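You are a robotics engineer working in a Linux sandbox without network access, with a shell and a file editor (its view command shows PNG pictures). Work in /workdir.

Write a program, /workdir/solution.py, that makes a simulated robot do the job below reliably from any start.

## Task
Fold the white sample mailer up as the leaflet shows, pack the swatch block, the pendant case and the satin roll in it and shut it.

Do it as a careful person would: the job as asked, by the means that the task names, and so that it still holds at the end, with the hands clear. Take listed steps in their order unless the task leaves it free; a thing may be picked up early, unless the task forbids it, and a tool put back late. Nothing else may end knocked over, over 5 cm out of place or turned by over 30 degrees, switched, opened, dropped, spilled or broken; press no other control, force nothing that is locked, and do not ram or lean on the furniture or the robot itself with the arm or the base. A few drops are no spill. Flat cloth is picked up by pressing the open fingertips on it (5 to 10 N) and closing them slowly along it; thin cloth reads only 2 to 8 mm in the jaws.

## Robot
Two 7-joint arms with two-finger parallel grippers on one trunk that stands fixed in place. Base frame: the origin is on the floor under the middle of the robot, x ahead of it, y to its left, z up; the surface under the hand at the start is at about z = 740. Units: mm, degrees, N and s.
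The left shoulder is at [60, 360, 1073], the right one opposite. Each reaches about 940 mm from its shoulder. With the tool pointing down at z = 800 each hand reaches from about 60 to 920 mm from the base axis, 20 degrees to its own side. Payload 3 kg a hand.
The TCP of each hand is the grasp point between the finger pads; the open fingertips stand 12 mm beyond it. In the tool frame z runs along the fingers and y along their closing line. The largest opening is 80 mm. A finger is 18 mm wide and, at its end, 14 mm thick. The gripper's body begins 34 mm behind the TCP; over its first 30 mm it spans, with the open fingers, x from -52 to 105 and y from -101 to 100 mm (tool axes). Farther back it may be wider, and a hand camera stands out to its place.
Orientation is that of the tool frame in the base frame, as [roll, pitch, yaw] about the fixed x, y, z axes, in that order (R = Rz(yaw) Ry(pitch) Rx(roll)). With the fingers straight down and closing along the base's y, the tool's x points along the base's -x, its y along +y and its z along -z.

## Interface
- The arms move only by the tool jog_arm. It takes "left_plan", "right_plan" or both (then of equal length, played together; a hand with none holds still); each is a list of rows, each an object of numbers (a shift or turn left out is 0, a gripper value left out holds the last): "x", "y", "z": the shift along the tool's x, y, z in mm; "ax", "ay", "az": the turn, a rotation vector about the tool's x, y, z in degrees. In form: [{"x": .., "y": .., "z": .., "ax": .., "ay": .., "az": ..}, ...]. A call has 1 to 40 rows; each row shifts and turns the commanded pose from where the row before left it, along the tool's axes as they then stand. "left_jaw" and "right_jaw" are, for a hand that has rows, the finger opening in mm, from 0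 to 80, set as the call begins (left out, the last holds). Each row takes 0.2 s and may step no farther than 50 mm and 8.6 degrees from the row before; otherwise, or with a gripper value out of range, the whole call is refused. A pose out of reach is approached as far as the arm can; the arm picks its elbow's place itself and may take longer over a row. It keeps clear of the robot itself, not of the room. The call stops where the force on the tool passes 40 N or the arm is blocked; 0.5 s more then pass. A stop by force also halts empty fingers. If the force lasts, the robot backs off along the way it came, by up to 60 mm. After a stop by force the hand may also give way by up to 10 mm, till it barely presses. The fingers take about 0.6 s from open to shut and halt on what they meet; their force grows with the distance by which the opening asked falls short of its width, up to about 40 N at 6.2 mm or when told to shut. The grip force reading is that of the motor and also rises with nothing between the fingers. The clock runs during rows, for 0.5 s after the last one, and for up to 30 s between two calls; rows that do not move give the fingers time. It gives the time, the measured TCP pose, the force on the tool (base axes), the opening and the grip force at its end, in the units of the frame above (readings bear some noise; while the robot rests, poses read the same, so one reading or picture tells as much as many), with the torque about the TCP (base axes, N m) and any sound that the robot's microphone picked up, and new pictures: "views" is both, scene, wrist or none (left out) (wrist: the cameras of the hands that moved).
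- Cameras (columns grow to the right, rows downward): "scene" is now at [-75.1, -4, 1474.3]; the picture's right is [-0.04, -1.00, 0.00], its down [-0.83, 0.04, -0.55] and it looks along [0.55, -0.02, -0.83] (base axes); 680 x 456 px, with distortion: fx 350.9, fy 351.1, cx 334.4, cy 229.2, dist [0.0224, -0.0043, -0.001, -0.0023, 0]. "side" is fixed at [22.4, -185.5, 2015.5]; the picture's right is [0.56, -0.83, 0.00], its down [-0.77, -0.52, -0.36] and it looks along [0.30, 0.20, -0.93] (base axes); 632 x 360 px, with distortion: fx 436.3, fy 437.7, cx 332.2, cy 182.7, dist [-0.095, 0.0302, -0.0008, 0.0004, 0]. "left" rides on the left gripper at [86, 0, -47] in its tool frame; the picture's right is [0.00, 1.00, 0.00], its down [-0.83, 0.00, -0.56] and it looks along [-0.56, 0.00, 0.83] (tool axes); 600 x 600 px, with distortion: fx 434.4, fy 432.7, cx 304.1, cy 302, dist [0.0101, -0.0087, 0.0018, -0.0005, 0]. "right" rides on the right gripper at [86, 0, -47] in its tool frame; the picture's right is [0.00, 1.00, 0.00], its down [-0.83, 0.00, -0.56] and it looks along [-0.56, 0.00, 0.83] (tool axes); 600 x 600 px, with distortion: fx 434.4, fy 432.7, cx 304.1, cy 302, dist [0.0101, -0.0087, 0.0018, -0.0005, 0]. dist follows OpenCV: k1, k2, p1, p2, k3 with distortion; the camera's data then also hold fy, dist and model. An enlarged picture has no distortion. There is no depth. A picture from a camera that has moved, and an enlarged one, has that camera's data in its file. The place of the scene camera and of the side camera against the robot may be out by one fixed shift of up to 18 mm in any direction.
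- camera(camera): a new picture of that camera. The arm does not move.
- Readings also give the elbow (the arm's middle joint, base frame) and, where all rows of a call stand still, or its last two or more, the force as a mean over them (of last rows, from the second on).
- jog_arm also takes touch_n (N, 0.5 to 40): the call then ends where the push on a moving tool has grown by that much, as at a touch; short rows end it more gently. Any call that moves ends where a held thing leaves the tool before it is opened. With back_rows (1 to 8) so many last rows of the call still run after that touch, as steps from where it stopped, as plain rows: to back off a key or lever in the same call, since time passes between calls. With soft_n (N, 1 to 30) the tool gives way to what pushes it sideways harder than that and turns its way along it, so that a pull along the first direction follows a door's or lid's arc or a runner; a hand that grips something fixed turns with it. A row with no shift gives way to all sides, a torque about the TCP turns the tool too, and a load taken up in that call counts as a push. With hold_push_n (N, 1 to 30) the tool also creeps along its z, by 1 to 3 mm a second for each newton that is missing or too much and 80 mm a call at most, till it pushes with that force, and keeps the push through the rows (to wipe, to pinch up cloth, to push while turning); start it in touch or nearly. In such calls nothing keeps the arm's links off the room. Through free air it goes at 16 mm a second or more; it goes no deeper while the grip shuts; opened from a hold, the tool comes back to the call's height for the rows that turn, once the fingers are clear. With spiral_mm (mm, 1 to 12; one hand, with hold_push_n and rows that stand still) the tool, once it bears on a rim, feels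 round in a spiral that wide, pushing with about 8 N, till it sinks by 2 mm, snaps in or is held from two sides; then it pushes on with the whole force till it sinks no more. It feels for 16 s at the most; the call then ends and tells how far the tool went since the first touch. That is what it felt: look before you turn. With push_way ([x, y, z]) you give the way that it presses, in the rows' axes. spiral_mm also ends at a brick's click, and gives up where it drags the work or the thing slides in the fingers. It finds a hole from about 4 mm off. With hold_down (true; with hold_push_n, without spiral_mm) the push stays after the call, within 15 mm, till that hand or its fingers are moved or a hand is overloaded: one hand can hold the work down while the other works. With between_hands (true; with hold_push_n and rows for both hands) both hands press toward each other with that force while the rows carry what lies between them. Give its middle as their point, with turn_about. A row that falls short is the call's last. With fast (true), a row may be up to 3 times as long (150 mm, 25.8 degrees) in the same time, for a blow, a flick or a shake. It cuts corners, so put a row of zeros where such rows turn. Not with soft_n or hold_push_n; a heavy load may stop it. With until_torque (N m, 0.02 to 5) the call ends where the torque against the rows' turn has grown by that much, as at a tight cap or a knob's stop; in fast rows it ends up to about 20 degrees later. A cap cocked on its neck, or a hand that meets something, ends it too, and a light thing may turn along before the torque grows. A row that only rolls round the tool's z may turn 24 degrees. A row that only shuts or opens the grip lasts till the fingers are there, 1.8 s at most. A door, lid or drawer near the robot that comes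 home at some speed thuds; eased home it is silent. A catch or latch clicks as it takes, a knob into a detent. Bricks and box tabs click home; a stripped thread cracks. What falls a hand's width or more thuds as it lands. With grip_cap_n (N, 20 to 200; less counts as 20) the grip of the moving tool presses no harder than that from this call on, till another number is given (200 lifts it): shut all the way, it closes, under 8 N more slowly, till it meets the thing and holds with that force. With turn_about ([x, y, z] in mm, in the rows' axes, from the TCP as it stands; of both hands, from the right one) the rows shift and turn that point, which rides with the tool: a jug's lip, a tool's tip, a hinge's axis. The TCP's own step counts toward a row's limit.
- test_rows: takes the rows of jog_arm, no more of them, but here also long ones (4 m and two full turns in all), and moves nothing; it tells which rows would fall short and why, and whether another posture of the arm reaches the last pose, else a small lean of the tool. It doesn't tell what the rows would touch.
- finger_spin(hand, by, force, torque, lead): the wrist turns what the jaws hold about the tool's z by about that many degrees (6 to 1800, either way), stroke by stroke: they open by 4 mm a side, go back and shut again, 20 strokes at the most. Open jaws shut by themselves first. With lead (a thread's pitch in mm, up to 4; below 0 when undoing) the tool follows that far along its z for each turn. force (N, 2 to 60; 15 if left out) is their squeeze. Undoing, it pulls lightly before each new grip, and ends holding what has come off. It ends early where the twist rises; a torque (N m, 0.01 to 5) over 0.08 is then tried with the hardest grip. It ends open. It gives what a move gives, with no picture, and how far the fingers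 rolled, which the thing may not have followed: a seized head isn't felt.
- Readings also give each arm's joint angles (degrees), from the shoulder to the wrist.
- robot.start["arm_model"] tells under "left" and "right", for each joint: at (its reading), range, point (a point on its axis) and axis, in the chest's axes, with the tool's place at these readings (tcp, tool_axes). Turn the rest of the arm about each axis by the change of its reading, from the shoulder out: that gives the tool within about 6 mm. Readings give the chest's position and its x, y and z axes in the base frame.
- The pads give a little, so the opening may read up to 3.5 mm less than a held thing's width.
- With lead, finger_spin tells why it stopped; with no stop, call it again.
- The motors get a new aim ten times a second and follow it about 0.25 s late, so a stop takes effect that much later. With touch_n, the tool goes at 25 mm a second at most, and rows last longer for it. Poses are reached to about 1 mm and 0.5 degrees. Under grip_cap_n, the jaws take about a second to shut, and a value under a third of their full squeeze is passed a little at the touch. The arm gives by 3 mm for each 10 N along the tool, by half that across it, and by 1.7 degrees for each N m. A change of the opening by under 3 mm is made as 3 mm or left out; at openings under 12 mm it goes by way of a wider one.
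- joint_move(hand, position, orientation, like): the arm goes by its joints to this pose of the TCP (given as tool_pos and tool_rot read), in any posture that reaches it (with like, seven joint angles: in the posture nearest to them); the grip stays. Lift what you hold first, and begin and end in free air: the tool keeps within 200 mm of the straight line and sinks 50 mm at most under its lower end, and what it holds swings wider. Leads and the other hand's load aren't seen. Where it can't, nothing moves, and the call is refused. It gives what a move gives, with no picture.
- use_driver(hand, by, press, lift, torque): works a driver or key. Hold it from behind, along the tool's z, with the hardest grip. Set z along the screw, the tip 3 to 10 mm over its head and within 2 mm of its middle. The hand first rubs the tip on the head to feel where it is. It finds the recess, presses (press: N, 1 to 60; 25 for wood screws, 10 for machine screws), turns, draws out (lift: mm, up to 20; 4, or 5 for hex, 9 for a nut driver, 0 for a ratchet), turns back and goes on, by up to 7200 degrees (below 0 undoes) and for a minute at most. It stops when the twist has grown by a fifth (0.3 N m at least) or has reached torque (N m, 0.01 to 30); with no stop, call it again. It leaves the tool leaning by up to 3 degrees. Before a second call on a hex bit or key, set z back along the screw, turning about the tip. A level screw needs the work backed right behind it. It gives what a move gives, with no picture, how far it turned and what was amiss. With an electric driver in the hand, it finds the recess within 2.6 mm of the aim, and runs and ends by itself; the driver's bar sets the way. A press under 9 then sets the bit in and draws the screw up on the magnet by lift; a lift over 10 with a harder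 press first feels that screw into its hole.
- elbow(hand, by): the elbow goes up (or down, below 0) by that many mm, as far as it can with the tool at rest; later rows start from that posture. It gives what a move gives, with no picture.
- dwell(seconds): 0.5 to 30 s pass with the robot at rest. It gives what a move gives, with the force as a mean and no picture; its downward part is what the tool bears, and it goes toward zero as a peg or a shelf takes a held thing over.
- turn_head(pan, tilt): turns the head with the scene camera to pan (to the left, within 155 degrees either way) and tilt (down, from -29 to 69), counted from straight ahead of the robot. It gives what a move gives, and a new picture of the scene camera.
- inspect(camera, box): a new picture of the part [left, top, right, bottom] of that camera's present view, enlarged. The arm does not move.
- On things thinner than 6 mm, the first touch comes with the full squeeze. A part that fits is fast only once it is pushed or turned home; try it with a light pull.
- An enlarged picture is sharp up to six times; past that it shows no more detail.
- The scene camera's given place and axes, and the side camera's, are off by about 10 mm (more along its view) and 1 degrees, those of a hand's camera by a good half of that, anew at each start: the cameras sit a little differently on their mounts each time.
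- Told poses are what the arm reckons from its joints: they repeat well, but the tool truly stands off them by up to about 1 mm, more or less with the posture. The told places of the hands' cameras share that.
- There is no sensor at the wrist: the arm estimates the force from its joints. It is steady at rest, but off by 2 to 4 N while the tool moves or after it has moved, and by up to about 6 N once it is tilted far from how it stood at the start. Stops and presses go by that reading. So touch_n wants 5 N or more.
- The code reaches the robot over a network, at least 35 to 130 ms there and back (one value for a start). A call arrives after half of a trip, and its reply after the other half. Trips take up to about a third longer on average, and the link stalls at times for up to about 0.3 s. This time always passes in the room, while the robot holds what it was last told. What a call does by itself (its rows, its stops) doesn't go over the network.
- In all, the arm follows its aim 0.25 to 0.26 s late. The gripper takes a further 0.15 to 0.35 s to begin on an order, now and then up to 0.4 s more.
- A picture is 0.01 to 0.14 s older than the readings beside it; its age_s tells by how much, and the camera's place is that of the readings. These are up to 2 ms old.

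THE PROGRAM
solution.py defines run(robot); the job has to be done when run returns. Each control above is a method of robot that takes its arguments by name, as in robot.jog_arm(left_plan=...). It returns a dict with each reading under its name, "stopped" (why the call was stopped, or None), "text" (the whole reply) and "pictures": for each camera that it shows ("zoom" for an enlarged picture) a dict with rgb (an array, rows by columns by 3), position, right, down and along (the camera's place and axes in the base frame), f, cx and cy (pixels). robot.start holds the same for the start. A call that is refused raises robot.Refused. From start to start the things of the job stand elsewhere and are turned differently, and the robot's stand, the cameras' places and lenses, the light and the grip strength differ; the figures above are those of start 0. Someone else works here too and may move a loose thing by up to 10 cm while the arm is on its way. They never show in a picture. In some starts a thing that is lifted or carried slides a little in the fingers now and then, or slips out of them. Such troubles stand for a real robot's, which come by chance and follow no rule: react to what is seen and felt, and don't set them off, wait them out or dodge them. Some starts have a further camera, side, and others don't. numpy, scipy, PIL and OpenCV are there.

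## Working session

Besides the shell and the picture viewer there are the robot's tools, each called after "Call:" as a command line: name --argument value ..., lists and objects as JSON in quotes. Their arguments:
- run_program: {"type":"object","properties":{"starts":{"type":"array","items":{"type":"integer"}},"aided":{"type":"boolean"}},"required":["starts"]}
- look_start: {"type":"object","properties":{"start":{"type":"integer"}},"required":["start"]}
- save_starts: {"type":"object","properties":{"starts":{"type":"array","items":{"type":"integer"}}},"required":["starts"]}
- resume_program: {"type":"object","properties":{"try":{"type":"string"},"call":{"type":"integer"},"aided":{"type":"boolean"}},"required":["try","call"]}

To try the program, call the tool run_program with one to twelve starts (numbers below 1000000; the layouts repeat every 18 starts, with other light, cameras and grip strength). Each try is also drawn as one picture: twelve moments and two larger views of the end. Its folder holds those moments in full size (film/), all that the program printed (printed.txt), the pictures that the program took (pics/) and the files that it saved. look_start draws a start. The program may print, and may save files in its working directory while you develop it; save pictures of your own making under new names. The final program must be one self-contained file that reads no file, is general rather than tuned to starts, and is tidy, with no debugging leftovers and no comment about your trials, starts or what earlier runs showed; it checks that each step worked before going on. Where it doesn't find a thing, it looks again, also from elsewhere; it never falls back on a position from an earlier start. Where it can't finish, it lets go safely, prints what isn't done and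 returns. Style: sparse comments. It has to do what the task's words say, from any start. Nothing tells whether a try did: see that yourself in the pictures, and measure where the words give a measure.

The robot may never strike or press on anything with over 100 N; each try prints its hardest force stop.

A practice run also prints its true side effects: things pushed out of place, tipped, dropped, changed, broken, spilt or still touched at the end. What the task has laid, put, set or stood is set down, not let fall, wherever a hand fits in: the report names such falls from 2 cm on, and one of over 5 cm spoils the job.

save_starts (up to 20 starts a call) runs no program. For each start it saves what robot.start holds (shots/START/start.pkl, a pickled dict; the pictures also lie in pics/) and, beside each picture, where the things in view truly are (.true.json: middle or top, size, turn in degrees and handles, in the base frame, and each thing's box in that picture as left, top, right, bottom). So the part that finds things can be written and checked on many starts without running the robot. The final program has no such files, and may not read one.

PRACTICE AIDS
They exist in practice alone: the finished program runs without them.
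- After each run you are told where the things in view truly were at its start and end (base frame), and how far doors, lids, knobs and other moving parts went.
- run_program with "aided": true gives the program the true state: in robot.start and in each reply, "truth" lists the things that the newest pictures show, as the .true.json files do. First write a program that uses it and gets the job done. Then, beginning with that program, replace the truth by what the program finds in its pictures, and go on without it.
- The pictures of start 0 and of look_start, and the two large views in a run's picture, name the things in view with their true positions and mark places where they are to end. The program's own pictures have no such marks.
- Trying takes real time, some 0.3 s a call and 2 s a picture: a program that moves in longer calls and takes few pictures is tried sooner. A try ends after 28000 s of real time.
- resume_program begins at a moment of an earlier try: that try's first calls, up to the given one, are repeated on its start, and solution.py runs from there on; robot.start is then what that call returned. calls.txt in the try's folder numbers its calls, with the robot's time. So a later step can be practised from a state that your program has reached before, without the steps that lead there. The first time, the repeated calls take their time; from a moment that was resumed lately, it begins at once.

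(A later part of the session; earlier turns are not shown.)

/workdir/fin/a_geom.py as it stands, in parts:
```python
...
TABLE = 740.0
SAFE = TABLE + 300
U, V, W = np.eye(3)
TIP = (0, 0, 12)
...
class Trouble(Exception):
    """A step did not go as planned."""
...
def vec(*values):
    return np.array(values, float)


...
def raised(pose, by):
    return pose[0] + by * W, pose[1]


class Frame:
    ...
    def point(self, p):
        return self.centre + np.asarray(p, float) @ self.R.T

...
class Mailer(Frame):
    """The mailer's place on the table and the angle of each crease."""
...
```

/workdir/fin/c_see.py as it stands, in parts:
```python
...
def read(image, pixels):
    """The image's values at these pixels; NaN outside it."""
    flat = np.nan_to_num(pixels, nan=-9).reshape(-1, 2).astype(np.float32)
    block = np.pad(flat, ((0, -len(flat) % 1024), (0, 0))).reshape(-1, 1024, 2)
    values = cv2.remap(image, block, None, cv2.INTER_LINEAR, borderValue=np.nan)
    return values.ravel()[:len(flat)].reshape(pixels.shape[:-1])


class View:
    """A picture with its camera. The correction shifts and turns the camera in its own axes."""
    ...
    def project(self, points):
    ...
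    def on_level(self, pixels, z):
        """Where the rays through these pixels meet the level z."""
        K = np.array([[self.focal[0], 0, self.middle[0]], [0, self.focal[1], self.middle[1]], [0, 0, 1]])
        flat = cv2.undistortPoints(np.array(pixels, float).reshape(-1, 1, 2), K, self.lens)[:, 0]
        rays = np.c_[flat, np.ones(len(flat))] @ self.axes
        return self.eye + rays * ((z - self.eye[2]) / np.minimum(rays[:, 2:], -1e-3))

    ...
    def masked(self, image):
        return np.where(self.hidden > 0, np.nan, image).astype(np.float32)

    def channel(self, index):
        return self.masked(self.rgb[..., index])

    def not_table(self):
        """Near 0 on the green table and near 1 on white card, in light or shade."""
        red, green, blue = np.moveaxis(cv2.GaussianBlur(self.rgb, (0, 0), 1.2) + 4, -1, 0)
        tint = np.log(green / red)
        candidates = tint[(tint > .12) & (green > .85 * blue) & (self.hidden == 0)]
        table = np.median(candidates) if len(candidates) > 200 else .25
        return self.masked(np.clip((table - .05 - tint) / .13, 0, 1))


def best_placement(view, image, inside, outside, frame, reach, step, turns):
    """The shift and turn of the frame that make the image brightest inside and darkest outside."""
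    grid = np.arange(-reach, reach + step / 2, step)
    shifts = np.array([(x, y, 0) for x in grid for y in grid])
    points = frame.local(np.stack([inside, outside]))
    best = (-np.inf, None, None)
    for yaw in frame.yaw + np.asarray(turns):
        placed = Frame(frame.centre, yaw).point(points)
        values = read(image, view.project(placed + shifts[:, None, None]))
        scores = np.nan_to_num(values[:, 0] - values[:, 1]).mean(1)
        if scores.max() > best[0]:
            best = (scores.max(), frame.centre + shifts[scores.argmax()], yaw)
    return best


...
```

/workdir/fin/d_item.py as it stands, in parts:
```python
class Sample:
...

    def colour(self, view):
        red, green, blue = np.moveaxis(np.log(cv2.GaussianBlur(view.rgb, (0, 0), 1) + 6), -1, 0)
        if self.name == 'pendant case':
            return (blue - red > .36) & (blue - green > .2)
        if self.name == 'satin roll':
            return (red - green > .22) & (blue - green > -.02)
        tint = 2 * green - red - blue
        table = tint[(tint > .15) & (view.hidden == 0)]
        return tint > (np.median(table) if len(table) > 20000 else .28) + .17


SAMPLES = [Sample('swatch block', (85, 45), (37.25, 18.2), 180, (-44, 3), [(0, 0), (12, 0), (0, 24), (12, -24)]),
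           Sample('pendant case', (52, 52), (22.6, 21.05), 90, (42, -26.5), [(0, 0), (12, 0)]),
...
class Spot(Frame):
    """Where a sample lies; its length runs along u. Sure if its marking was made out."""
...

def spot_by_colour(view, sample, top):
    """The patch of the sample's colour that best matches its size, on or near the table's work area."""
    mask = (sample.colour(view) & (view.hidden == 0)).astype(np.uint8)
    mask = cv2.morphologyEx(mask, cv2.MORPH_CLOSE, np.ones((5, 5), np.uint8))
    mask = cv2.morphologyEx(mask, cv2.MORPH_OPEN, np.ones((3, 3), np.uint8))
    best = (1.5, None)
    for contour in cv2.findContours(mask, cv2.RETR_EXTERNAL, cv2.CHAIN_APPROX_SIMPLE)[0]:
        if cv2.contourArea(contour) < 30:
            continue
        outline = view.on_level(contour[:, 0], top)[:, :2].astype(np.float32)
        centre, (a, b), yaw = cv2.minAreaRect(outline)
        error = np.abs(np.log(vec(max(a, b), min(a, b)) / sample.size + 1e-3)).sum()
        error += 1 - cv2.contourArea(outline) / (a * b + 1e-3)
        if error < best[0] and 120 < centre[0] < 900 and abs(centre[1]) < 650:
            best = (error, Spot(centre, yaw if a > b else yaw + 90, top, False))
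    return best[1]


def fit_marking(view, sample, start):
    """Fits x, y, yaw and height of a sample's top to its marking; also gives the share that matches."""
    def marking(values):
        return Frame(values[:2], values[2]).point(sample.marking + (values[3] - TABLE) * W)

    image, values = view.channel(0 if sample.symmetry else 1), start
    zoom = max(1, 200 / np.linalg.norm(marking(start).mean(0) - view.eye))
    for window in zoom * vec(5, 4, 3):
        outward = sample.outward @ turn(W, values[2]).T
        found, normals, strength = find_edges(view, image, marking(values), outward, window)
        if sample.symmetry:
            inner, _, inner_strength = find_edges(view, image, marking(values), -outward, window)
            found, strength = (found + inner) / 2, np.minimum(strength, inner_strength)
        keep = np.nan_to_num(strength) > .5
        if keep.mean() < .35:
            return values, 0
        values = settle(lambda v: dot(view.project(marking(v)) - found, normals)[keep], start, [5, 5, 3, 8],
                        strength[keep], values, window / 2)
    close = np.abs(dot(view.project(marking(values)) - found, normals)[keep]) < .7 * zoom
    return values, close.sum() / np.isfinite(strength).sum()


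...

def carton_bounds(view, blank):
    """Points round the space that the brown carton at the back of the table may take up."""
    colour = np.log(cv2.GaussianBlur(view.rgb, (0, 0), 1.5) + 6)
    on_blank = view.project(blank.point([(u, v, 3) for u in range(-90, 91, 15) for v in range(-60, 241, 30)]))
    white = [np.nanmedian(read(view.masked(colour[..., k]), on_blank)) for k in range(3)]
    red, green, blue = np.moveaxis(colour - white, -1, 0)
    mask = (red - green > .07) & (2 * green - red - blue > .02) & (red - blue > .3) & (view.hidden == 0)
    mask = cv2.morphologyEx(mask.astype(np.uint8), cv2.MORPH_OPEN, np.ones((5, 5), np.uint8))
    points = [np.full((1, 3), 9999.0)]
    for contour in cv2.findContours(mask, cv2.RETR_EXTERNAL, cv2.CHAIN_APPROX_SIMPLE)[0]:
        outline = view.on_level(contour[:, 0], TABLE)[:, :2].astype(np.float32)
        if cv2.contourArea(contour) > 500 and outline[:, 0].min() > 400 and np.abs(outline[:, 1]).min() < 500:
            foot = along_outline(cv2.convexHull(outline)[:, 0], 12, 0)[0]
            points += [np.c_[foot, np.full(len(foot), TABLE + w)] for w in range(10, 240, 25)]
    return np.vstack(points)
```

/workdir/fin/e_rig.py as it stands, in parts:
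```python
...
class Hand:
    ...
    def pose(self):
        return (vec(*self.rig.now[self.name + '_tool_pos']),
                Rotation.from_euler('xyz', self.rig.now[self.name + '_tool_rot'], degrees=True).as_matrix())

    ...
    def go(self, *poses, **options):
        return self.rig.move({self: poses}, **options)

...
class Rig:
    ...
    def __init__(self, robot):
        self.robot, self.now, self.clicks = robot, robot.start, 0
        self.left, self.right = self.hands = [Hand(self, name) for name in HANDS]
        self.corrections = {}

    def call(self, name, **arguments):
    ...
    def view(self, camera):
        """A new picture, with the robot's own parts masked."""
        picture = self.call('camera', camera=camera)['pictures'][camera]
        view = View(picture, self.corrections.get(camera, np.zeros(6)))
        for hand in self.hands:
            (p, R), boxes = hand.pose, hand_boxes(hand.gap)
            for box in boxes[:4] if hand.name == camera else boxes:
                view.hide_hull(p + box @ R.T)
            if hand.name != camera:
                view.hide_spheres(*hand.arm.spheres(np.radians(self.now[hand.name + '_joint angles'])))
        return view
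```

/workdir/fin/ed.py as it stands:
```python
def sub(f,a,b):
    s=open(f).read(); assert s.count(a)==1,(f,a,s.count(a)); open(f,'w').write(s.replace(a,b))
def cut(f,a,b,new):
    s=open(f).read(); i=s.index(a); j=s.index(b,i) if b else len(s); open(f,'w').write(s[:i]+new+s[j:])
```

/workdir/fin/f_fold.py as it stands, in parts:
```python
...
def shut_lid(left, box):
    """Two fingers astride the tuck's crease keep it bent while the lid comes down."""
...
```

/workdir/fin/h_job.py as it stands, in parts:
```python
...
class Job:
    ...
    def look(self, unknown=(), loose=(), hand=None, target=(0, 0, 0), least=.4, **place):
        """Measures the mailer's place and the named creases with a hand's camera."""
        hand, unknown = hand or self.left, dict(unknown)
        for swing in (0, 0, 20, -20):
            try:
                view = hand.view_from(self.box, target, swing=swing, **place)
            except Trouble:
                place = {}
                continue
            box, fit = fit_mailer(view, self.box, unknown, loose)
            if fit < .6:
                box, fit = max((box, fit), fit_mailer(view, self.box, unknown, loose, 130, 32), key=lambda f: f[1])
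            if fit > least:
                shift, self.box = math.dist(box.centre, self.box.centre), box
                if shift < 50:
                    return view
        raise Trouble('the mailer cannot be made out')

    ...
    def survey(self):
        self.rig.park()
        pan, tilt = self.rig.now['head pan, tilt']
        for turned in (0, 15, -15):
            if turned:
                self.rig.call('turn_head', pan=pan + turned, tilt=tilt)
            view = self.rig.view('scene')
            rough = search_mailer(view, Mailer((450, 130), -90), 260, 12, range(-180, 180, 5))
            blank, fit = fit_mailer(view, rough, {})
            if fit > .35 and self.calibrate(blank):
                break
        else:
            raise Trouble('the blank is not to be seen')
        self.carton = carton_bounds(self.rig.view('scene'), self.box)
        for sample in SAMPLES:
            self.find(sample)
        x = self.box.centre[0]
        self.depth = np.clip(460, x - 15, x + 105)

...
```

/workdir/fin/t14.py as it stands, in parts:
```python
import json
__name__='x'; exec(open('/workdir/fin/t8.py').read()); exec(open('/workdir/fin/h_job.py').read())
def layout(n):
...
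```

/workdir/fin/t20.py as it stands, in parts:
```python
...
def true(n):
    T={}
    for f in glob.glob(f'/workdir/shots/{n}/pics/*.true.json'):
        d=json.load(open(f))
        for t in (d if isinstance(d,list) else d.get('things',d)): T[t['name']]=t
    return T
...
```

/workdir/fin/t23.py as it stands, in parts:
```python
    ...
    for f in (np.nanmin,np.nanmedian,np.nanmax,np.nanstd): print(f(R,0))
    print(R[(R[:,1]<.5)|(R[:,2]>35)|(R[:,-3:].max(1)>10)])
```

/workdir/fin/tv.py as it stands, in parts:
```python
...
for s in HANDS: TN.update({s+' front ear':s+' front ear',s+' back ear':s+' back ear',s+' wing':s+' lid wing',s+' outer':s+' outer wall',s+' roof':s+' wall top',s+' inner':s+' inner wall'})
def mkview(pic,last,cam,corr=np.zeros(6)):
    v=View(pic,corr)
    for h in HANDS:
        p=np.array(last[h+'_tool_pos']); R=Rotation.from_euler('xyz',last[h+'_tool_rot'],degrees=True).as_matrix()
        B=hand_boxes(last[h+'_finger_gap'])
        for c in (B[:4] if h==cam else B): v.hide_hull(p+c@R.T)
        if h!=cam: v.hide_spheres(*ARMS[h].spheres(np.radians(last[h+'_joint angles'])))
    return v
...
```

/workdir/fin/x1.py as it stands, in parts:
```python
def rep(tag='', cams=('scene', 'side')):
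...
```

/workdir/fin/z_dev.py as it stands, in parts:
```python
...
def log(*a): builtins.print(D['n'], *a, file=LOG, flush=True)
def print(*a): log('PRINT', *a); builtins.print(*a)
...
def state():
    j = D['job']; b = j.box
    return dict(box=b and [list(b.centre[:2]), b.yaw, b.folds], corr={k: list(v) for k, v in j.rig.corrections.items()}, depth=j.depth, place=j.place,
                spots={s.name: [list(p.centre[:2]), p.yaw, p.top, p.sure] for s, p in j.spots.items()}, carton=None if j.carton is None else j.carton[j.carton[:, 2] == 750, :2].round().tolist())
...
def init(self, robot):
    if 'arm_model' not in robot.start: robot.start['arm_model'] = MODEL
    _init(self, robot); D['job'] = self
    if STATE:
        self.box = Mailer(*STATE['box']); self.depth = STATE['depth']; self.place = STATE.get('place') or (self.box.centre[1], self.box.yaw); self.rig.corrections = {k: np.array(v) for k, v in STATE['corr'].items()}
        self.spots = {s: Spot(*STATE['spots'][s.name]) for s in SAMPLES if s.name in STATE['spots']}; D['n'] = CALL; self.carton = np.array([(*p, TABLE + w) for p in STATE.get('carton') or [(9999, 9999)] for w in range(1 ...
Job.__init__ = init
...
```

```bash
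cd /workdir/runs/136_start20; sed -n '1,95p' log.txt | grep -v "FIT\|> carry" | cut -c1-200; cat > /workdir/solution.py <<'E'
def run(robot):
    print(robot.start['left_joint angles'], robot.start['left_tool_pos'], robot.start['left_tool_rot'], robot.start['right_joint angles'], robot.start['stopped'])
    r = robot.camera(camera='scene')
    print([(t['name'], t.get('centre'), t.get('yaw'), t.get('now')) for t in r['truth'] if t['name'] in ('white sample mailer', 'white sample mailer lid', 'white sample mailer tuck flap', 'mailing box lid')])
E
```

```text
22 > raise_front
22 > pin_for_front left right
33 > fold_front left right
50 FRONT 16:0.8 16:2.7 21:3.3
57 > pin_for_front left right
68 > fold_front left right
74 FRONT 21:2.7
81 > raise_back
97 > pin_for_back right
105 > fold_back left right
114 EDGE 0.4
136 > lock_right
151 > pin_side right
161 > fold_ears left
175 > pin_ears left
191 PIN 80/69.4 80/68.8 80/62.3 71/59.8 65/58.0 58/57.2 52/55.9 48/55.0 45/54.1 40/53.1 37/52.0 37/51.9
191   < pin_ears None ('l', [-96.2, 0.4, 51.9], 36.7)
197 > fold_ears right
211 > roll_side right
222 EDGE 0.7
227 EDGE -0.0
238   < roll_side None ('r', [97.6, -0.8, 15.4], 23.9)
238 > seat_side right 2
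243 HEARD click, click
247 SEAT 18.1/100.5/16.8 15.4/101.3/17.0 9.3/104.4/17.3 10.1/103.9/17.1 9.3/104.8/16.8 9.3/104.3/16.7 9.3/104.9/16.4 15.4/104.0/9.4 15.4/103.7/9.3
247   < seat_side None ('r', [103.7, 0.3, 9.3], 15.4)
249 > unpin_ears left
260 > lock_left
260 > clamp_side right
269   < clamp_side None ('r', [102.6, -51.5, 9.4], 9.1)
272 > roll_side left
283 EDGE 0.3
288 EDGE -0.2
299   < roll_side None ('l', [-98.6, 7.4, 16.2], 24.3)
299 > seat_side left 4
305 HEARD click, click
308 SEAT 19.2/101.1/17.0 15.6/102.7/17.4 10.4/105.2/18.1 10.1/105.1/17.9 9.3/105.9/17.5 9.3/106.1/17.0 9.3/106.4/16.7 15.6/105.1/9.8 15.6/105.2/9.7
308   < seat_side None ('l', [-105.2, 8.6, 9.7], 15.6)
321 > pack_all
336 > pack swatch block
337 GRIP swatch right 222 0 0 61 0 room 8.0
343 > pick
351 > set_down
353 DOWN [-44.4   3.2   9.5] 44.3
359 SPOT swatch [479. 247.] top 764  box [-42.   1.] err [-1.4 -0.4] 3 a 0
360 > pack pendant case
361 GRIP pendan right 125 0 0 68 0 room 8.0
365 SPOT satin  [342. -99.] top 764 ROUGH box [330.  22.] err [ 10.4 -14.5] -3 a 0
367 > pick
375 > set_down
377 DOWN [ 41.8 -26.5   9.3] 50.4
383 SPOT swatch [478. 247.] top 764  box [-42.   1.] err [-1.7  0.8] 3 a 0
383 SPOT pendan [418. 184.] top 764  box [ 41. -27.] err [0.  0.6] 3 a 0
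384 > pack satin roll
385 GRIP satin  right 155 12 0 68 0 room 8.0
391 > pick
397 STOP stopped in row 5 (right hand): the held thing left the tool; the commanded pose is now the
397 PRINT Backing out: stopped in row 5 (right hand): the held thing left the tool; the commanded pose is now the measured one
403 SPOT swatch [478. 246.] top 764  box [-42.   1.] err [-2.1  0.4] 3 a 0
403 SPOT pendan [418. 183.] top 764  box [ 41. -27.] err [-0.2  0.2] 3 a 0
404 > pack satin roll
405 GRIP satin  right 155 12 0 68 0 room 8.0
411 > pick
419 > set_down
421 DOWN [41.3 32.5 13.1] 50.7
427 SPOT swatch [478. 246.] top 764  box [-42.   1.] err [-1.7  0.1] 3 a 0
427 SPOT pendan [418. 183.] top 764  box [ 41. -27.] err [0.1 0.9] 3 a 0
427 SPOT satin  [472. 158.] top 766  box [41. 32.] err [-1.1  1.2] 5 a -0
```

Call:
resume_program --try "131_start20" --call 466 --aided true

```text
start 20: the program ran to its end; ended at 886 s after 1 calls; force stops 1, the hardest at 40 N; side effects: sample mailer right side is still touched; sample mailer right roll is still touched; picture: runs/137_start20/film.png
truly, at the start (base frame, mm): white sample mailer middle [439.0, 222.0, 741.0], turned -123.0 degrees; swatch block middle [436.0, -219.0, 758.0], turned -139.0 degrees; white sample mailer inside top [442.0, 220.0, 743.0], turned -123.0 degrees; pendant case middle [384.0, -152.0, 758.0], turned -146.0 degrees; satin roll middle [332.0, -85.0, 758.0], turned -142.0 degrees; mailing box lid middle [744.0, -187.0, 900.0], turned to 25.8 degrees (shut 0.0, open 125.0); white sample mailer back wall middle [521.0, 169.0, 741.0], turned to -0.0 degrees (shut 90.0, open 0.0); white sample mailer left outer wall middle [511.0, 336.0, 741.0], turned to 0.0 degrees (shut 90.0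, open 0.0); white sample mailer left back ear middle [594.0, 285.0, 741.0], turned to 0.0 degrees (shut 90.0, open 0.0); white sample mailer left wall top middle [528.0, 361.0, 741.0], turned to 0.0 degrees (shut 90.0, open 0.0); white sample mailer front wall middle [356.0, 275.0, 741.0], turned to 0.0 degrees (shut 90.0, open 0.0); white sample mailer right lid wing middle [542.0, 17.0, 741.0], turned to 0.0 degrees (shut 90.0, open 0.0); sample board middle [384.0, -152.0, 744.0], turned -142.0 degrees; white sample mailer left inner wall middle [543.0, 386.0, 741.0], turned to 0.0 degrees (shut 90.0, open 0.0); white sample mailer left front ear middle [431.0, 390.0, 741.0], turned to -0.0 degrees (shut 90.0, open 0.0); white sample mailer lid middle [602.0, 117.0, 741.0], turned to 0.0 degrees (shut 90.0, open 0.0)
truly, at the end (base frame, mm): white sample mailer middle [463.0, 209.0, 741.0], turned -115.0 degrees; swatch block middle [480.0, 247.0, 752.0], turned 155.0 degrees; white sample mailer inside top [467.0, 207.0, 743.0], turned -115.0 degrees; pendant case middle [419.0, 183.0, 752.0], turned -115.0 degrees; satin roll middle [474.0, 157.0, 752.0], turned -142.0 degrees; white sample mailer right wall top middle [419.0, 114.0, 794.0], turned to 90.1 degrees (shut 90.0, open 0.0); white sample mailer right outer wall middle [418.0, 111.0, 768.0], turned to 90.5 degrees (shut 90.0, open 0.0); white sample mailer right inner wall middle [421.0, 118.0, 768.0], turned to 89.2 degrees (shut 90.0, open 0.0); white sample mailer right front ear middle [383.0, 131.0, 767.0], turned to 90.0 degrees (shut 90.0, open 0.0); white sample mailer right back ear middle [455.0, 97.0, 767.0], turned to 90.0 degrees (shut 90.0, open 0.0); white sample mailer right lid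 wing middle [470.0, 101.0, 867.0], turned to 93.5 degrees (shut 90.0, open 0.0); white sample mailer tuck flap middle [518.0, 184.0, 955.0], turned to 24.3 degrees (shut 90.0, open 0.0); white sample mailer front wall middle [398.0, 239.0, 768.0], turned to 89.9 degrees (shut 90.0, open 0.0); white sample mailer back wall middle [528.0, 179.0, 768.0], turned to 89.4 degrees (shut 90.0, open 0.0); white sample mailer lid middle [528.0, 179.0, 864.0], turned to 1.3 degrees (shut 90.0, open 0.0); white sample mailer left lid wing middle [550.0, 274.0, 867.0], turned to 93.9 degrees (shut 90.0, open 0.0)
truly, parts that move: mailing box lid turns from 0 (shut) to 125 (open) degrees: 25.8 at the start, 25.8 to 26.4 on the way, 26.4 at the end; white sample mailer back wall turns from 90 (shut) to 0 (open) degrees: -0 at the start, -0 to 132.9 on the way, 89.4 at the end; white sample mailer left outer wall turns from 90 (shut) to 0 (open) degrees: 0 at the start, 0 to 90.5 on the way, 89.5 at the end; white sample mailer left back ear turns from 90 (shut) to 0 (open) degrees: 0 at the start, -0.9 to 171.1 on the way, 89.6 at the end; white sample mailer left wall top turns from 90 (shut) to 0 (open) degrees: 0 at the start, 0 to 99.4 on the way, 93.3 at the end; white sample mailer front wall turns from 90 (shut) to 0 (open) degrees: 0 at the start, 0 to 133.4 on the way, 89.9 at the end; white sample mailer right lid wing turns from 90 (shut) to 0 (open) degrees: 0 at the start, 0 to 172 on the way, 93.5 at the end; white sample mailer left inner wall turns from 90 (shut) to 0 (open) degrees: 0 at the start, 0 to 109.1 on the way, 85.9 at the end
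[-92.8, 43.1, 116.6, 150.1, -65.6, 39.8, -44.6] [480.7, 158.3, 1040.6] [153.0, 0.2, 64.8] [63.5, 31.1, -8.8, 121.0, 146.7, 17.6, -151.4] None
[('white sample mailer', [463.0, 209.0, 741.0], -115.0, None), ('white sample mailer tuck flap', [518.0, 184.0, 955.0], None, 24.3), ('white sample mailer lid', [528.0, 179.0, 864.0], None, 1.3)]
```

Call:
resume_program --try "131_start20" --call 467 --aided true

```text
start 20: the program ran to its end; ended at 890 s after 1 calls; force stops 0; side effects: sample mailer right side is still touched; sample mailer right roll is still touched; picture: runs/138_start20/film.png
truly, at the start (base frame, mm): white sample mailer middle [439.0, 222.0, 741.0], turned -123.0 degrees; swatch block middle [436.0, -219.0, 758.0], turned -139.0 degrees; white sample mailer inside top [442.0, 220.0, 743.0], turned -123.0 degrees; pendant case middle [384.0, -152.0, 758.0], turned -146.0 degrees; satin roll middle [332.0, -85.0, 758.0], turned -142.0 degrees; mailing box lid middle [744.0, -187.0, 900.0], turned to 25.8 degrees (shut 0.0, open 125.0); white sample mailer back wall middle [521.0, 169.0, 741.0], turned to -0.0 degrees (shut 90.0, open 0.0); white sample mailer left outer wall middle [511.0, 336.0, 741.0], turned to 0.0 degrees (shut 90.0, open 0.0); white sample mailer left back ear middle [594.0, 285.0, 741.0], turned to 0.0 degrees (shut 90.0, open 0.0); white sample mailer left wall top middle [528.0, 361.0, 741.0], turned to 0.0 degrees (shut 90.0, open 0.0); white sample mailer front wall middle [356.0, 275.0, 741.0], turned to 0.0 degrees (shut 90.0, open 0.0); white sample mailer right lid wing middle [542.0, 17.0, 741.0], turned to 0.0 degrees (shut 90.0, open 0.0); sample board middle [384.0, -152.0,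 744.0], turned -142.0 degrees; white sample mailer left inner wall middle [543.0, 386.0, 741.0], turned to 0.0 degrees (shut 90.0, open 0.0); white sample mailer left front ear middle [431.0, 390.0, 741.0], turned to -0.0 degrees (shut 90.0, open 0.0); white sample mailer lid middle [602.0, 117.0, 741.0], turned to 0.0 degrees (shut 90.0, open 0.0)
truly, at the end (base frame, mm): white sample mailer middle [463.0, 209.0, 741.0], turned -115.0 degrees; swatch block middle [480.0, 247.0, 752.0], turned 155.0 degrees; white sample mailer inside top [467.0, 208.0, 743.0], turned -115.0 degrees; pendant case middle [419.0, 183.0, 752.0], turned -115.0 degrees; satin roll middle [474.0, 157.0, 752.0], turned -142.0 degrees; white sample mailer right wall top middle [419.0, 115.0, 794.0], turned to 90.0 degrees (shut 90.0, open 0.0); white sample mailer right outer wall middle [418.0, 111.0, 768.0], turned to 90.5 degrees (shut 90.0, open 0.0); white sample mailer right inner wall middle [421.0, 118.0, 768.0], turned to 89.2 degrees (shut 90.0, open 0.0); white sample mailer right back ear middle [455.0, 97.0, 767.0], turned to 90.0 degrees (shut 90.0, open 0.0); white sample mailer right lid wing middle [472.0, 99.0, 868.0], turned to 93.5 degrees (shut 90.0, open 0.0); white sample mailer tuck flap middle [524.0, 181.0, 955.0], turned to 24.3 degrees (shut 90.0, open 0.0); white sample mailer front wall middle [398.0, 239.0, 768.0], turned to 89.9 degrees (shut 90.0, open 0.0); white sample mailer back wall middle [528.0, 179.0, 768.0], turned to 89.4 degrees (shut 90.0, open 0.0); white sample mailer lid middle [530.0, 178.0, 864.0], turned to -0.9 degrees (shut 90.0, open 0.0); white sample mailer left lid wing middle [553.0, 273.0, 868.0], turned to 93.9 degrees (shut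 90.0, open 0.0); white sample mailer left inner wall middle [506.0, 301.0, 768.0], turned to 85.9 degrees (shut 90.0, open 0.0)
truly, parts that move: mailing box lid turns from 0 (shut) to 125 (open) degrees: 25.8 at the start, 25.8 to 25.8 on the way, 25.8 at the end; white sample mailer back wall turns from 90 (shut) to 0 (open) degrees: -0 at the start, -0 to 89.4 on the way, 89.4 at the end; white sample mailer left outer wall turns from 90 (shut) to 0 (open) degrees: 0 at the start, 0 to 0 on the way, 0 at the end; white sample mailer left back ear turns from 90 (shut) to 0 (open) degrees: 0 at the start, 0 to 0 on the way, 0 at the end; white sample mailer left wall top turns from 90 (shut) to 0 (open) degrees: 0 at the start, 0 to 0 on the way, 0 at the end; white sample mailer front wall turns from 90 (shut) to 0 (open) degrees: 0 at the start, 0 to 89.9 on the way, 89.9 at the end; white sample mailer right lid wing turns from 90 (shut) to 0 (open) degrees: 0 at the start, 0 to 93.5 on the way, 93.5 at the end; white sample mailer left inner wall turns from 90 (shut) to 0 (open) degrees: 0 at the start, 0 to 85.9 on the way, 85.9 at the end
[21.7, 4.2, 3.9, 115.6, -0.2, 75.0, -89.4] [521.3, 139.1, 1040.4] [-165.2, -0.1, 64.9] [63.5, 31.1, -8.8, 121.0, 146.8, 17.6, -151.4] None
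[('white sample mailer', [463.0, 209.0, 741.0], -115.0, None), ('white sample mailer tuck flap', [524.0, 181.0, 955.0], None, 24.3), ('white sample mailer lid', [530.0, 178.0, 864.0], None, -0.9)]
```

```bash
cd /workdir/fin; sed -n '455,482p' ../runs/131_start20/calls.txt | tr '\n' ';'; cp x_common.py x1.py; cat >> x1.py <<'E'
def run(robot):
    j = Job(robot); left = j.left; go = left.go
    def g(*p, **k):
        try: return go(*p, **k)
        finally: rep(str(len(p)), ('scene',)); log('     q', j.rig.now['left_joint angles'], j.rig.now['left_elbow'], 'lag', (left.pose[0] - left.aim[0]).round(1))
    left.go = g
    left.jaws = lambda *a: None
    left.travel = lambda pose, then: left.go(raised(pose, SAFE - pose[0][2]), pose, step=45)
    shut_lid(left, j.box)
E
./mk run=136_start20 at=shut_lid extra=x1.py
```

```text
455 848.6 s joint_move;456 849.9 s jog_arm;457 853.9 s jog_arm;458 854.7 s jog_arm;459 857.2 s jog_arm;460 859.0 s jog_arm;461 865.1 s jog_arm;462 867.5 s jog_arm;463 869.4 s jog_arm;464 870.4 s jog_arm;465 871.8 s jog_arm;466 872.7 s jog_arm;467 876.9 s joint_move;468 877.9 s jog_arm;469 878.9 s jog_arm;470 881.8 s jog_arm;471 884.4 s jog_arm;472 886.4 s jog_arm;473 888.5 s jog_arm;474 889.9 s jog_arm;475 891.9 s jog_arm;476 893.4 s jog_arm;477 894.2 s jog_arm;478 895.5 s jog_arm;479 896.7 s jog_arm;480 899.0 s joint_move;481 900.4 s jog_arm;482 903.9 s joint_move;resume 136_start20 523
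```

Call:
resume_program --try "131_start20" --call 467 --aided true

```text
start 20: the program crashed; ended at 896 s after 8 calls; force stops 1, the hardest at 46 N; side effects: sample mailer lid is still touched; sample mailer right side is still touched; picture: runs/139_start20/film.png
truly, at the start (base frame, mm): white sample mailer middle [439.0, 222.0, 741.0], turned -123.0 degrees; swatch block middle [436.0, -219.0, 758.0], turned -139.0 degrees; white sample mailer inside top [442.0, 220.0, 743.0], turned -123.0 degrees; pendant case middle [384.0, -152.0, 758.0], turned -146.0 degrees; satin roll middle [332.0, -85.0, 758.0], turned -142.0 degrees; mailing box lid middle [744.0, -187.0, 900.0], turned to 25.8 degrees (shut 0.0, open 125.0); white sample mailer back wall middle [521.0, 169.0, 741.0], turned to -0.0 degrees (shut 90.0, open 0.0); white sample mailer left outer wall middle [511.0, 336.0, 741.0], turned to 0.0 degrees (shut 90.0, open 0.0); white sample mailer left back ear middle [594.0, 285.0, 741.0], turned to 0.0 degrees (shut 90.0, open 0.0); white sample mailer left wall top middle [528.0, 361.0, 741.0], turned to 0.0 degrees (shut 90.0, open 0.0); white sample mailer front wall middle [356.0, 275.0, 741.0], turned to 0.0 degrees (shut 90.0, open 0.0); white sample mailer right lid wing middle [542.0, 17.0, 741.0], turned to 0.0 degrees (shut 90.0, open 0.0); sample board middle [384.0, -152.0, 744.0], turned -142.0 degrees; white sample mailer left inner wall middle [543.0, 386.0, 741.0], turned to 0.0 degrees (shut 90.0, open 0.0); white sample mailer left front ear middle [431.0, 390.0, 741.0], turned to -0.0 degrees (shut 90.0, open 0.0); white sample mailer lid middle [602.0, 117.0, 741.0], turned to 0.0 degrees (shut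 90.0, open 0.0)
truly, at the end (base frame, mm): white sample mailer middle [461.0, 211.0, 741.0], turned -115.0 degrees; swatch block middle [477.0, 250.0, 752.0], turned 155.0 degrees; white sample mailer inside top [464.0, 210.0, 743.0], turned -115.0 degrees; pendant case middle [416.0, 185.0, 752.0], turned -115.0 degrees; satin roll middle [471.0, 159.0, 752.0], turned -142.0 degrees; white sample mailer right wall top middle [417.0, 116.0, 795.0], turned to 89.9 degrees (shut 90.0, open 0.0); white sample mailer right outer wall middle [415.0, 113.0, 768.0], turned to 89.8 degrees (shut 90.0, open 0.0); white sample mailer right inner wall middle [418.0, 119.0, 768.0], turned to 89.3 degrees (shut 90.0, open 0.0); white sample mailer tuck flap middle [493.0, 196.0, 952.0], turned to 23.4 degrees (shut 90.0, open 0.0); white sample mailer right back ear middle [452.0, 99.0, 767.0], turned to 89.6 degrees (shut 90.0, open 0.0); white sample mailer right lid wing middle [457.0, 107.0, 863.0], turned to 93.5 degrees (shut 90.0, open 0.0); white sample mailer lid middle [515.0, 186.0, 864.0], turned to 9.7 degrees (shut 90.0, open 0.0); white sample mailer back wall middle [526.0, 181.0, 768.0], turned to 89.8 degrees (shut 90.0, open 0.0); white sample mailer front wall middle [396.0, 241.0, 768.0], turned to 89.9 degrees (shut 90.0, open 0.0); white sample mailer left lid wing middle [538.0, 281.0, 863.0], turned to 93.9 degrees (shut 90.0, open 0.0); white sample mailer left wall top middle [505.0, 307.0, 794.0], turned to 93.3 degrees (shut 90.0, open 0.0)
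truly, parts that move: mailing box lid turns from 0 (shut) to 125 (open) degrees: 25.8 at the start, 25.8 to 25.8 on the way, 25.8 at the end; white sample mailer back wall turns from 90 (shut) to 0 (open) degrees: -0 at the start, -0 to 90 on the way, 89.8 at the end; white sample mailer left outer wall turns from 90 (shut) to 0 (open) degrees: 0 at the start, 0 to 0 on the way, 0 at the end; white sample mailer left back ear turns from 90 (shut) to 0 (open) degrees: 0 at the start, 0 to 0 on the way, 0 at the end; white sample mailer left wall top turns from 90 (shut) to 0 (open) degrees: 0 at the start, 0 to 93.3 on the way, 93.3 at the end; white sample mailer front wall turns from 90 (shut) to 0 (open) degrees: 0 at the start, 0 to 89.9 on the way, 89.9 at the end; white sample mailer right lid wing turns from 90 (shut) to 0 (open) degrees: 0 at the start, 0 to 93.5 on the way, 93.5 at the end; white sample mailer left inner wall turns from 90 (shut) to 0 (open) degrees: 0 at the start, 0 to 85.9 on the way, 85.9 at the end
Traceback (most recent call last):
  File "solution.py", line 2161, in run
    shut_lid(left, j.box)
    ~~~~~~~~^^^^^^^^^^^^^
  File "solution.py", line 2078, in g
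    r = f(*a, **k)
  File "solution.py", line 1438, in shut_lid
    left.go(*[astride(*row) for row in way if row[0] > lean + 4] or [left.aim], step=8)
    ~~~~~~~^^^^^^^^^^^^^^^^^^^^^^^^^^^^^^^^^^^^^^^^^^^^^^^^^^^^^^^^^^^^^^^^^^^^^^^^^^^^
  File "solution.py", line 2156, in g
    try: return go(*p, **k)
                ~~^^^^^^^^^
  File "solution.py", line 798, in go
    return self.rig.move({self: poses}, **options)
           ~~~~~~~~~~~~~^^^^^^^^^^^^^^^^^^^^^^^^^^
  File "solution.py", line 954, in move
    raise Trouble(stop)
<run_path>.Trouble: stopped in row 4 (left hand): the force on the tool passed its limit at 46 N (the readings are from after the stop); the commanded pose is now the measured one
```

```bash
cd /workdir/runs; cut -c1-220 $(ls -d 139*)/log.txt
```

```text
523 > shut_lid left
525 2 |  tuck=24.3 Lw=93.9 Li=85.9 Rw=93.5 | m [-2.1  1.2] ('l', [0.0, 0.0, 0.0], [35.2, 80.6, 267.3], 46.5) ('r', [2.0, -0.0, 21.0], [110.8, -1.4, 50.3], 0.0)
525      q [21.5, 5.8, 3.8, 116.8, -0.1, 72.7, -89.3] [164.0, 312.9, 1378.9] lag [-0.2 -0.1 -0.2]
527 1 |  tuck=25.5 Lw=93.9 Li=85.9 Rw=93.5 | m [-2.1  1.2] ('l', [2.0, -2.0, 3.0], [34.8, 81.4, 231.0], 46.5) ('r', [1.0, 0.0, 21.0], [110.8, -1.4, 50.2], 0.0)
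527      q [21.4, 8.4, 4.0, 119.1, -0.3, 67.8, -89.2] [176.8, 308.0, 1374.1] lag [ 0.6 -0.1  0.5]
529 5 |  lid=9.4 tuck=23.4 Lw=93.9 Lt=93.3 Rw=93.5 | m [-2.1  1.2] ('l', [-0.0, -4.0, 22.0], [35.3, 28.7, 198.2], 45.4) ('r', [1.0, 1.0, 20.0], [111.0, -1.5, 50.1], 0.0)
529      q [21.1, 2.5, 4.2, 132.6, 0.0, 59.1, -89.2] [147.0, 319.9, 1385.0] lag [0. 0. 0.]
530 STOP stopped in row 4 (left hand): the force on the tool passed its limit at 46 N (the readings
531 5 |  lid=9.7 tuck=23.4 Lw=93.9 Lt=93.3 Rw=93.5 | m [-3.1 -1.5] ('l', [1.0, -1.0, 7.0], [34.8, 25.3, 197.9], 46.2) ('r', [0.0, 1.0, 3.0], [111.3, -0.6, 50.5], 0.0)
531      q [21.0, 1.3, 4.3, 134.2, 0.0, 57.6, -89.3] [141.0, 322.0, 1386.9] lag [0. 0. 0.]
```

```bash
cd /workdir/fin; cat > t25.py <<'E'
exec(open('tv.py').read())
import json
from PIL import Image
def load(f):
    j=json.load(open(f[:-4]+'.json')); j['rgb']=np.array(Image.open(f).convert('RGB')); return j
def cast(view):
    top=np.array([(x,y,TABLE) for x in range(250,751,8) for y in range(-600,601,8)])
    blurred=cv2.GaussianBlur(view.rgb,(0,0),2)
    colour=np.log(np.column_stack([read(view.masked(blurred[...,k]),view.project(top)) for k in range(3)])+1)
    tints=(colour-colour[:,1:2])[np.isfinite(colour[:,0])]
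    table=np.median(tints[tints.sum(1)<np.percentile(tints.sum(1),25)],0)
    for _ in range(3): table=np.median(tints[np.abs(tints-table).max(1)<.06],0)
    return table,(np.abs(tints-table).max(1)<.06).mean()
if __name__=='__main__':
  for r in (19,22,20):
    for cam in ('scene','left','right'):
        A=np.array([np.r_[cast(View(load(f)))] for f in sorted(glob.glob(f'/workdir/runs/131_start{r}/pics/*_{cam}.png'))[1:]])
        print(r,cam,len(A),'first',A[0,[0,2,3]],'min',A.min(0)[[0,2,3]],'med',np.median(A,0)[[0,2,3]],'max',A.max(0)[[0,2,3]])
  out=[]
  for n in sorted(map(int,os.listdir('/workdir/shots'))):
    S=pickle.load(open(f'/workdir/shots/{n}/start.pkl','rb'))
    T={t['name']:t for c in ('scene','left','right') for t in json.load(open(f'/workdir/shots/{n}/pics/000_{c}.true.json'))['things']}
    m=T['white sample mailer']; M=Mailer(m['centre'],m['yaw'])
    for cam in ('scene','left'):
        v=mkview(S['pictures'][cam],S,cam); px=v.project(M.point([(u,w,3) for u in range(-70,71,15) for w in range(-40,221,30)]))
        wh=np.log(np.array([read(v.channel(k),px) for k in range(3)]).T+1); wh=wh[np.isfinite(wh[:,0])]
        if len(wh)>20: t,s=cast(v); out.append(np.r_[t-np.median(wh-wh[:,1:2],0),s,np.exp(np.median(wh[:,1]))])
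  out=np.array(out); print(len(out),np.percentile(out,[0,2,50,98,100],axis=0).round(3).tolist())
E
python3 t25.py
```

```text
19 scene 20 first [-0.16 -0.1   0.48] min [-0.16 -0.1   0.39] med [-0.15 -0.1   0.49] max [-0.15 -0.09  0.59]
19 left 19 first [-0.12 -0.1   0.34] min [-0.13 -0.1   0.3 ] med [-0.12 -0.1   0.48] max [-0.11 -0.09  0.58]
19 right 16 first [-0.15 -0.07  0.47] min [-0.16 -0.07  0.15] med [-0.15 -0.07  0.28] max [-0.14 -0.06  0.57]
22 scene 20 first [-0.17 -0.13  0.43] min [-0.17 -0.13  0.27] med [-0.17 -0.13  0.43] max [-0.16 -0.12  0.52]
22 left 18 first [-0.14 -0.14  0.37] min [-0.14 -0.14  0.19] med [-0.13 -0.14  0.34] max [ 0.02 -0.09  0.65]
22 right 23 first [-0.11 -0.14  0.29] min [-0.12 -0.14  0.13] med [-0.11 -0.14  0.29] max [ 0.04 -0.1   0.79]
20 scene 14 first [-0.16 -0.11  0.52] min [-0.16 -0.11  0.27] med [-0.16 -0.11  0.52] max [-0.16 -0.11  0.63]
20 left 18 first [-0.16 -0.06  0.33] min [-0.16 -0.06  0.24] med [-0.16 -0.06  0.4 ] max [-0.15 -0.05  0.56]
20 right 11 first [-0.15 -0.08  0.35] min [-0.15 -0.09  0.32] med [-0.14 -0.08  0.44] max [-0.13 -0.08  0.61]
180 [[-0.174, 0.0, -0.051, 0.164, 114.322], [-0.172, 0.0, -0.047, 0.234, 120.298], [-0.159, 0.0, -0.035, 0.547, 165.355], [-0.147, 0.0, -0.025, 0.625, 222.189], [-0.14, 0.0, -0.02, 0.688, 250.303]]
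```

```bash
cd /workdir/fin; cat ed.py; cat > /tmp/e.py <<'E'
from ed import *
cut('c_see.py','    def not_table(self):','def best_placement','''    def colour_cast(self):
        """The camera's gains for red, green and blue, as told by the green table top."""
        pixels = self.project(np.array([(x, y, TABLE) for x in range(250, 751, 8) for y in range(-600, 601, 8)]))
        blurred = cv2.GaussianBlur(self.rgb, (0, 0), 2)
        colours = np.log(np.column_stack([read(self.masked(blurred[..., k]), pixels) for k in range(3)]) + 1)
        tints = (colours - colours[:, 1:2])[np.isfinite(colours[:, 0])]
        if len(tints) < 300:
            raise Trouble('the table is not in view')
        table = np.median(tints[tints.sum(1) <= np.percentile(tints.sum(1), 15)], 0)
        for _ in range(3):
            apart = np.abs(tints - table).max(1)
            table = np.median(tints[apart < apart.min() + .06], 0)
        return np.exp(table - TABLE_TINT)

    def balance(self, cast):
        self.rgb = np.minimum(self.rgb / cast, 255 / cast.max()).astype(np.float32)

    def log_colours(self, blur):
        return np.moveaxis(np.log(cv2.GaussianBlur(self.rgb, (0, 0), blur) + 5), -1, 0)

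    def not_table(self):
        """Near 0 on the green table and near 1 on white card, in light or shade."""
        red, green, _ = self.log_colours(1.2)
        return self.masked(np.clip((.12 + red - green) / .12, 0, 1))


''')
sub('a_geom.py',"SAFE = TABLE + 300\n","TABLE_TINT = (-.16, 0, -.035)\nSAFE = TABLE + 300\n")
sub('e_rig.py',"        self.corrections = {}\n","        self.corrections, self.casts = {}, {}\n")
sub('e_rig.py',"""_joint angles'])))
        return view""","""_joint angles'])))
        if camera not in self.casts:
            self.casts[camera] = view.colour_cast()
        view.balance(self.casts[camera])
        return view""")
sub('e_rig.py','"""A new picture, with the robot\'s own parts masked."""','"""A new picture, white-balanced and with the robot\'s own parts masked."""')
cut('d_item.py','    def colour(self, view):','SAMPLES = [','''    def colour(self, view):
        """Near 1 on the sample's own colour, and near 0 or less on the table, the board and the card."""
        red, green, blue = view.log_colours(1)
        if self.name == 'pendant case':
            return (2 * blue - red - green - .15) / .75
        if self.name == 'satin roll':
            return (red - green) * (blue - green > -.02) / .4
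        return (2 * green - red - blue - .2) / .35


''')
cut('d_item.py','def spot_by_colour','def fit_marking','''def patches(image):
    """Outlines of the bright patches in an image, cut at several levels."""
    for level in (.3, .45, .6):
        mask = cv2.morphologyEx((image > level).astype(np.uint8), cv2.MORPH_CLOSE, np.ones((5, 5), np.uint8))
        mask = cv2.morphologyEx(mask, cv2.MORPH_OPEN, np.ones((3, 3), np.uint8))
        for contour in cv2.findContours(mask, cv2.RETR_EXTERNAL, cv2.CHAIN_APPROX_SIMPLE)[0]:
            if cv2.contourArea(contour) > 30:
                yield contour[:, 0]


def spot_by_colour(view, sample, top):
    """The patch of the sample's colour that best matches its size, on or near the table's work area."""
    best = (1.5, None)
    for patch in patches(sample.colour(view) * (view.hidden == 0)):
        outline = view.on_level(patch, top)[:, :2].astype(np.float32)
        centre, (a, b), yaw = cv2.minAreaRect(outline)
        error = np.abs(np.log(vec(max(a, b), min(a, b)) / sample.size + 1e-3)).sum()
        error += 1 - cv2.contourArea(outline) / (a * b + 1e-3)
        if error < best[0] and 120 < centre[0] < 900 and abs(centre[1]) < 650:
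            best = (error, Spot(centre, yaw if a > b else yaw + 90, top, False))
    return best[1]


''')
cut('d_item.py','def carton_bounds','    mask = (red - green > .07)','''def carton_bounds(view):
    """Points round the space that the brown carton at the back of the table may take up."""
    red, green, blue = view.log_colours(1.5)
''')
sub('h_job.py',"carton_bounds(self.rig.view('scene'), self.box)","carton_bounds(self.rig.view('scene'))")
sub('tv.py',"    return v\ndef load","    if cast is not False: v.balance(v.colour_cast() if cast is None else cast)\n    return v\ndef load")
sub('tv.py',"corr=np.zeros(6)):\n    v=View","corr=np.zeros(6),cast=None):\n    v=View")
sub('z_dev.py',"corr={k: list(v) for k, v in j.rig.corrections.items()},","corr={k: list(v) for k, v in j.rig.corrections.items()}, casts={k: list(v) for k, v in j.rig.casts.items()},")
sub('z_dev.py',"        self.spots = {s: Spot","        self.rig.casts = {k: np.array(v) for k, v in STATE.get('casts', {}).items()}\n        self.spots = {s: Spot")
E
PYTHONPATH=. python3 /tmp/e.py; sed -i 's/print(R\[(R\[:,1\]<.5)|(R\[:,2\]>35)|(R\[:,-3:\].max(1)>10)\])/print(R[(R[:,1]<.5)|(R[:,2]>35)|(R[:,-3:].max(1)>22)])/; s/Pool(6)/Pool(2)/' t23.py; time OMP_NUM_THREADS=1 OPENBLAS_NUM_THREADS=1 python3 t23.py 2>&1 | grep -v Warn
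```

```text
def sub(f,a,b):
    s=open(f).read(); assert s.count(a)==1,(f,a,s.count(a)); open(f,'w').write(s.replace(a,b))
def cut(f,a,b,new):
    s=open(f).read(); i=s.index(a); j=s.index(b,i) if b else len(s); open(f,'w').write(s[:i]+new+s[j:])
      n q dist yaw | white | table | swatch | pendant | roll | errs
[ 0.    0.37  1.58 -1.94 -0.01 -0.01 -0.17 -0.06 -0.31 -0.22 -0.24  0.28  0.08  0.09  0.41  0.71  1.  ]
[1030.5     0.9    14.42   -0.01    0.     -0.     -0.16   -0.03   -0.27   -0.17   -0.2     0.33    0.36    0.13    5.4     6.64    6.11]
[1079.      0.99   44.57    2.11    0.01    0.02   -0.14   -0.02   -0.19   -0.11   -0.16    0.37    0.43    0.15   23.35   22.03   27.26]
[399.77   0.16   7.27   0.8    0.01   0.01   0.01   0.01   0.02   0.02   0.02   0.02   0.04   0.01   4.7    3.56   4.39]
[[1006.      0.49   22.4    -1.91   -0.01    0.     -0.15   -0.04   -0.19   -0.11   -0.18    0.28    0.08    0.09   23.35   22.03   27.26]
 [1042.      0.48   26.67    0.63   -0.     -0.     -0.15   -0.03   -0.26   -0.16   -0.18    0.31    0.4     0.15    8.19    6.77    8.98]
 [1047.      0.37   44.57   -0.41    0.     -0.     -0.16   -0.03   -0.21   -0.15   -0.2     0.31    0.2     0.1    14.37   18.25   19.82]]
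real	2m34.608s
user	4m15.352s
sys	0m28.582s
```

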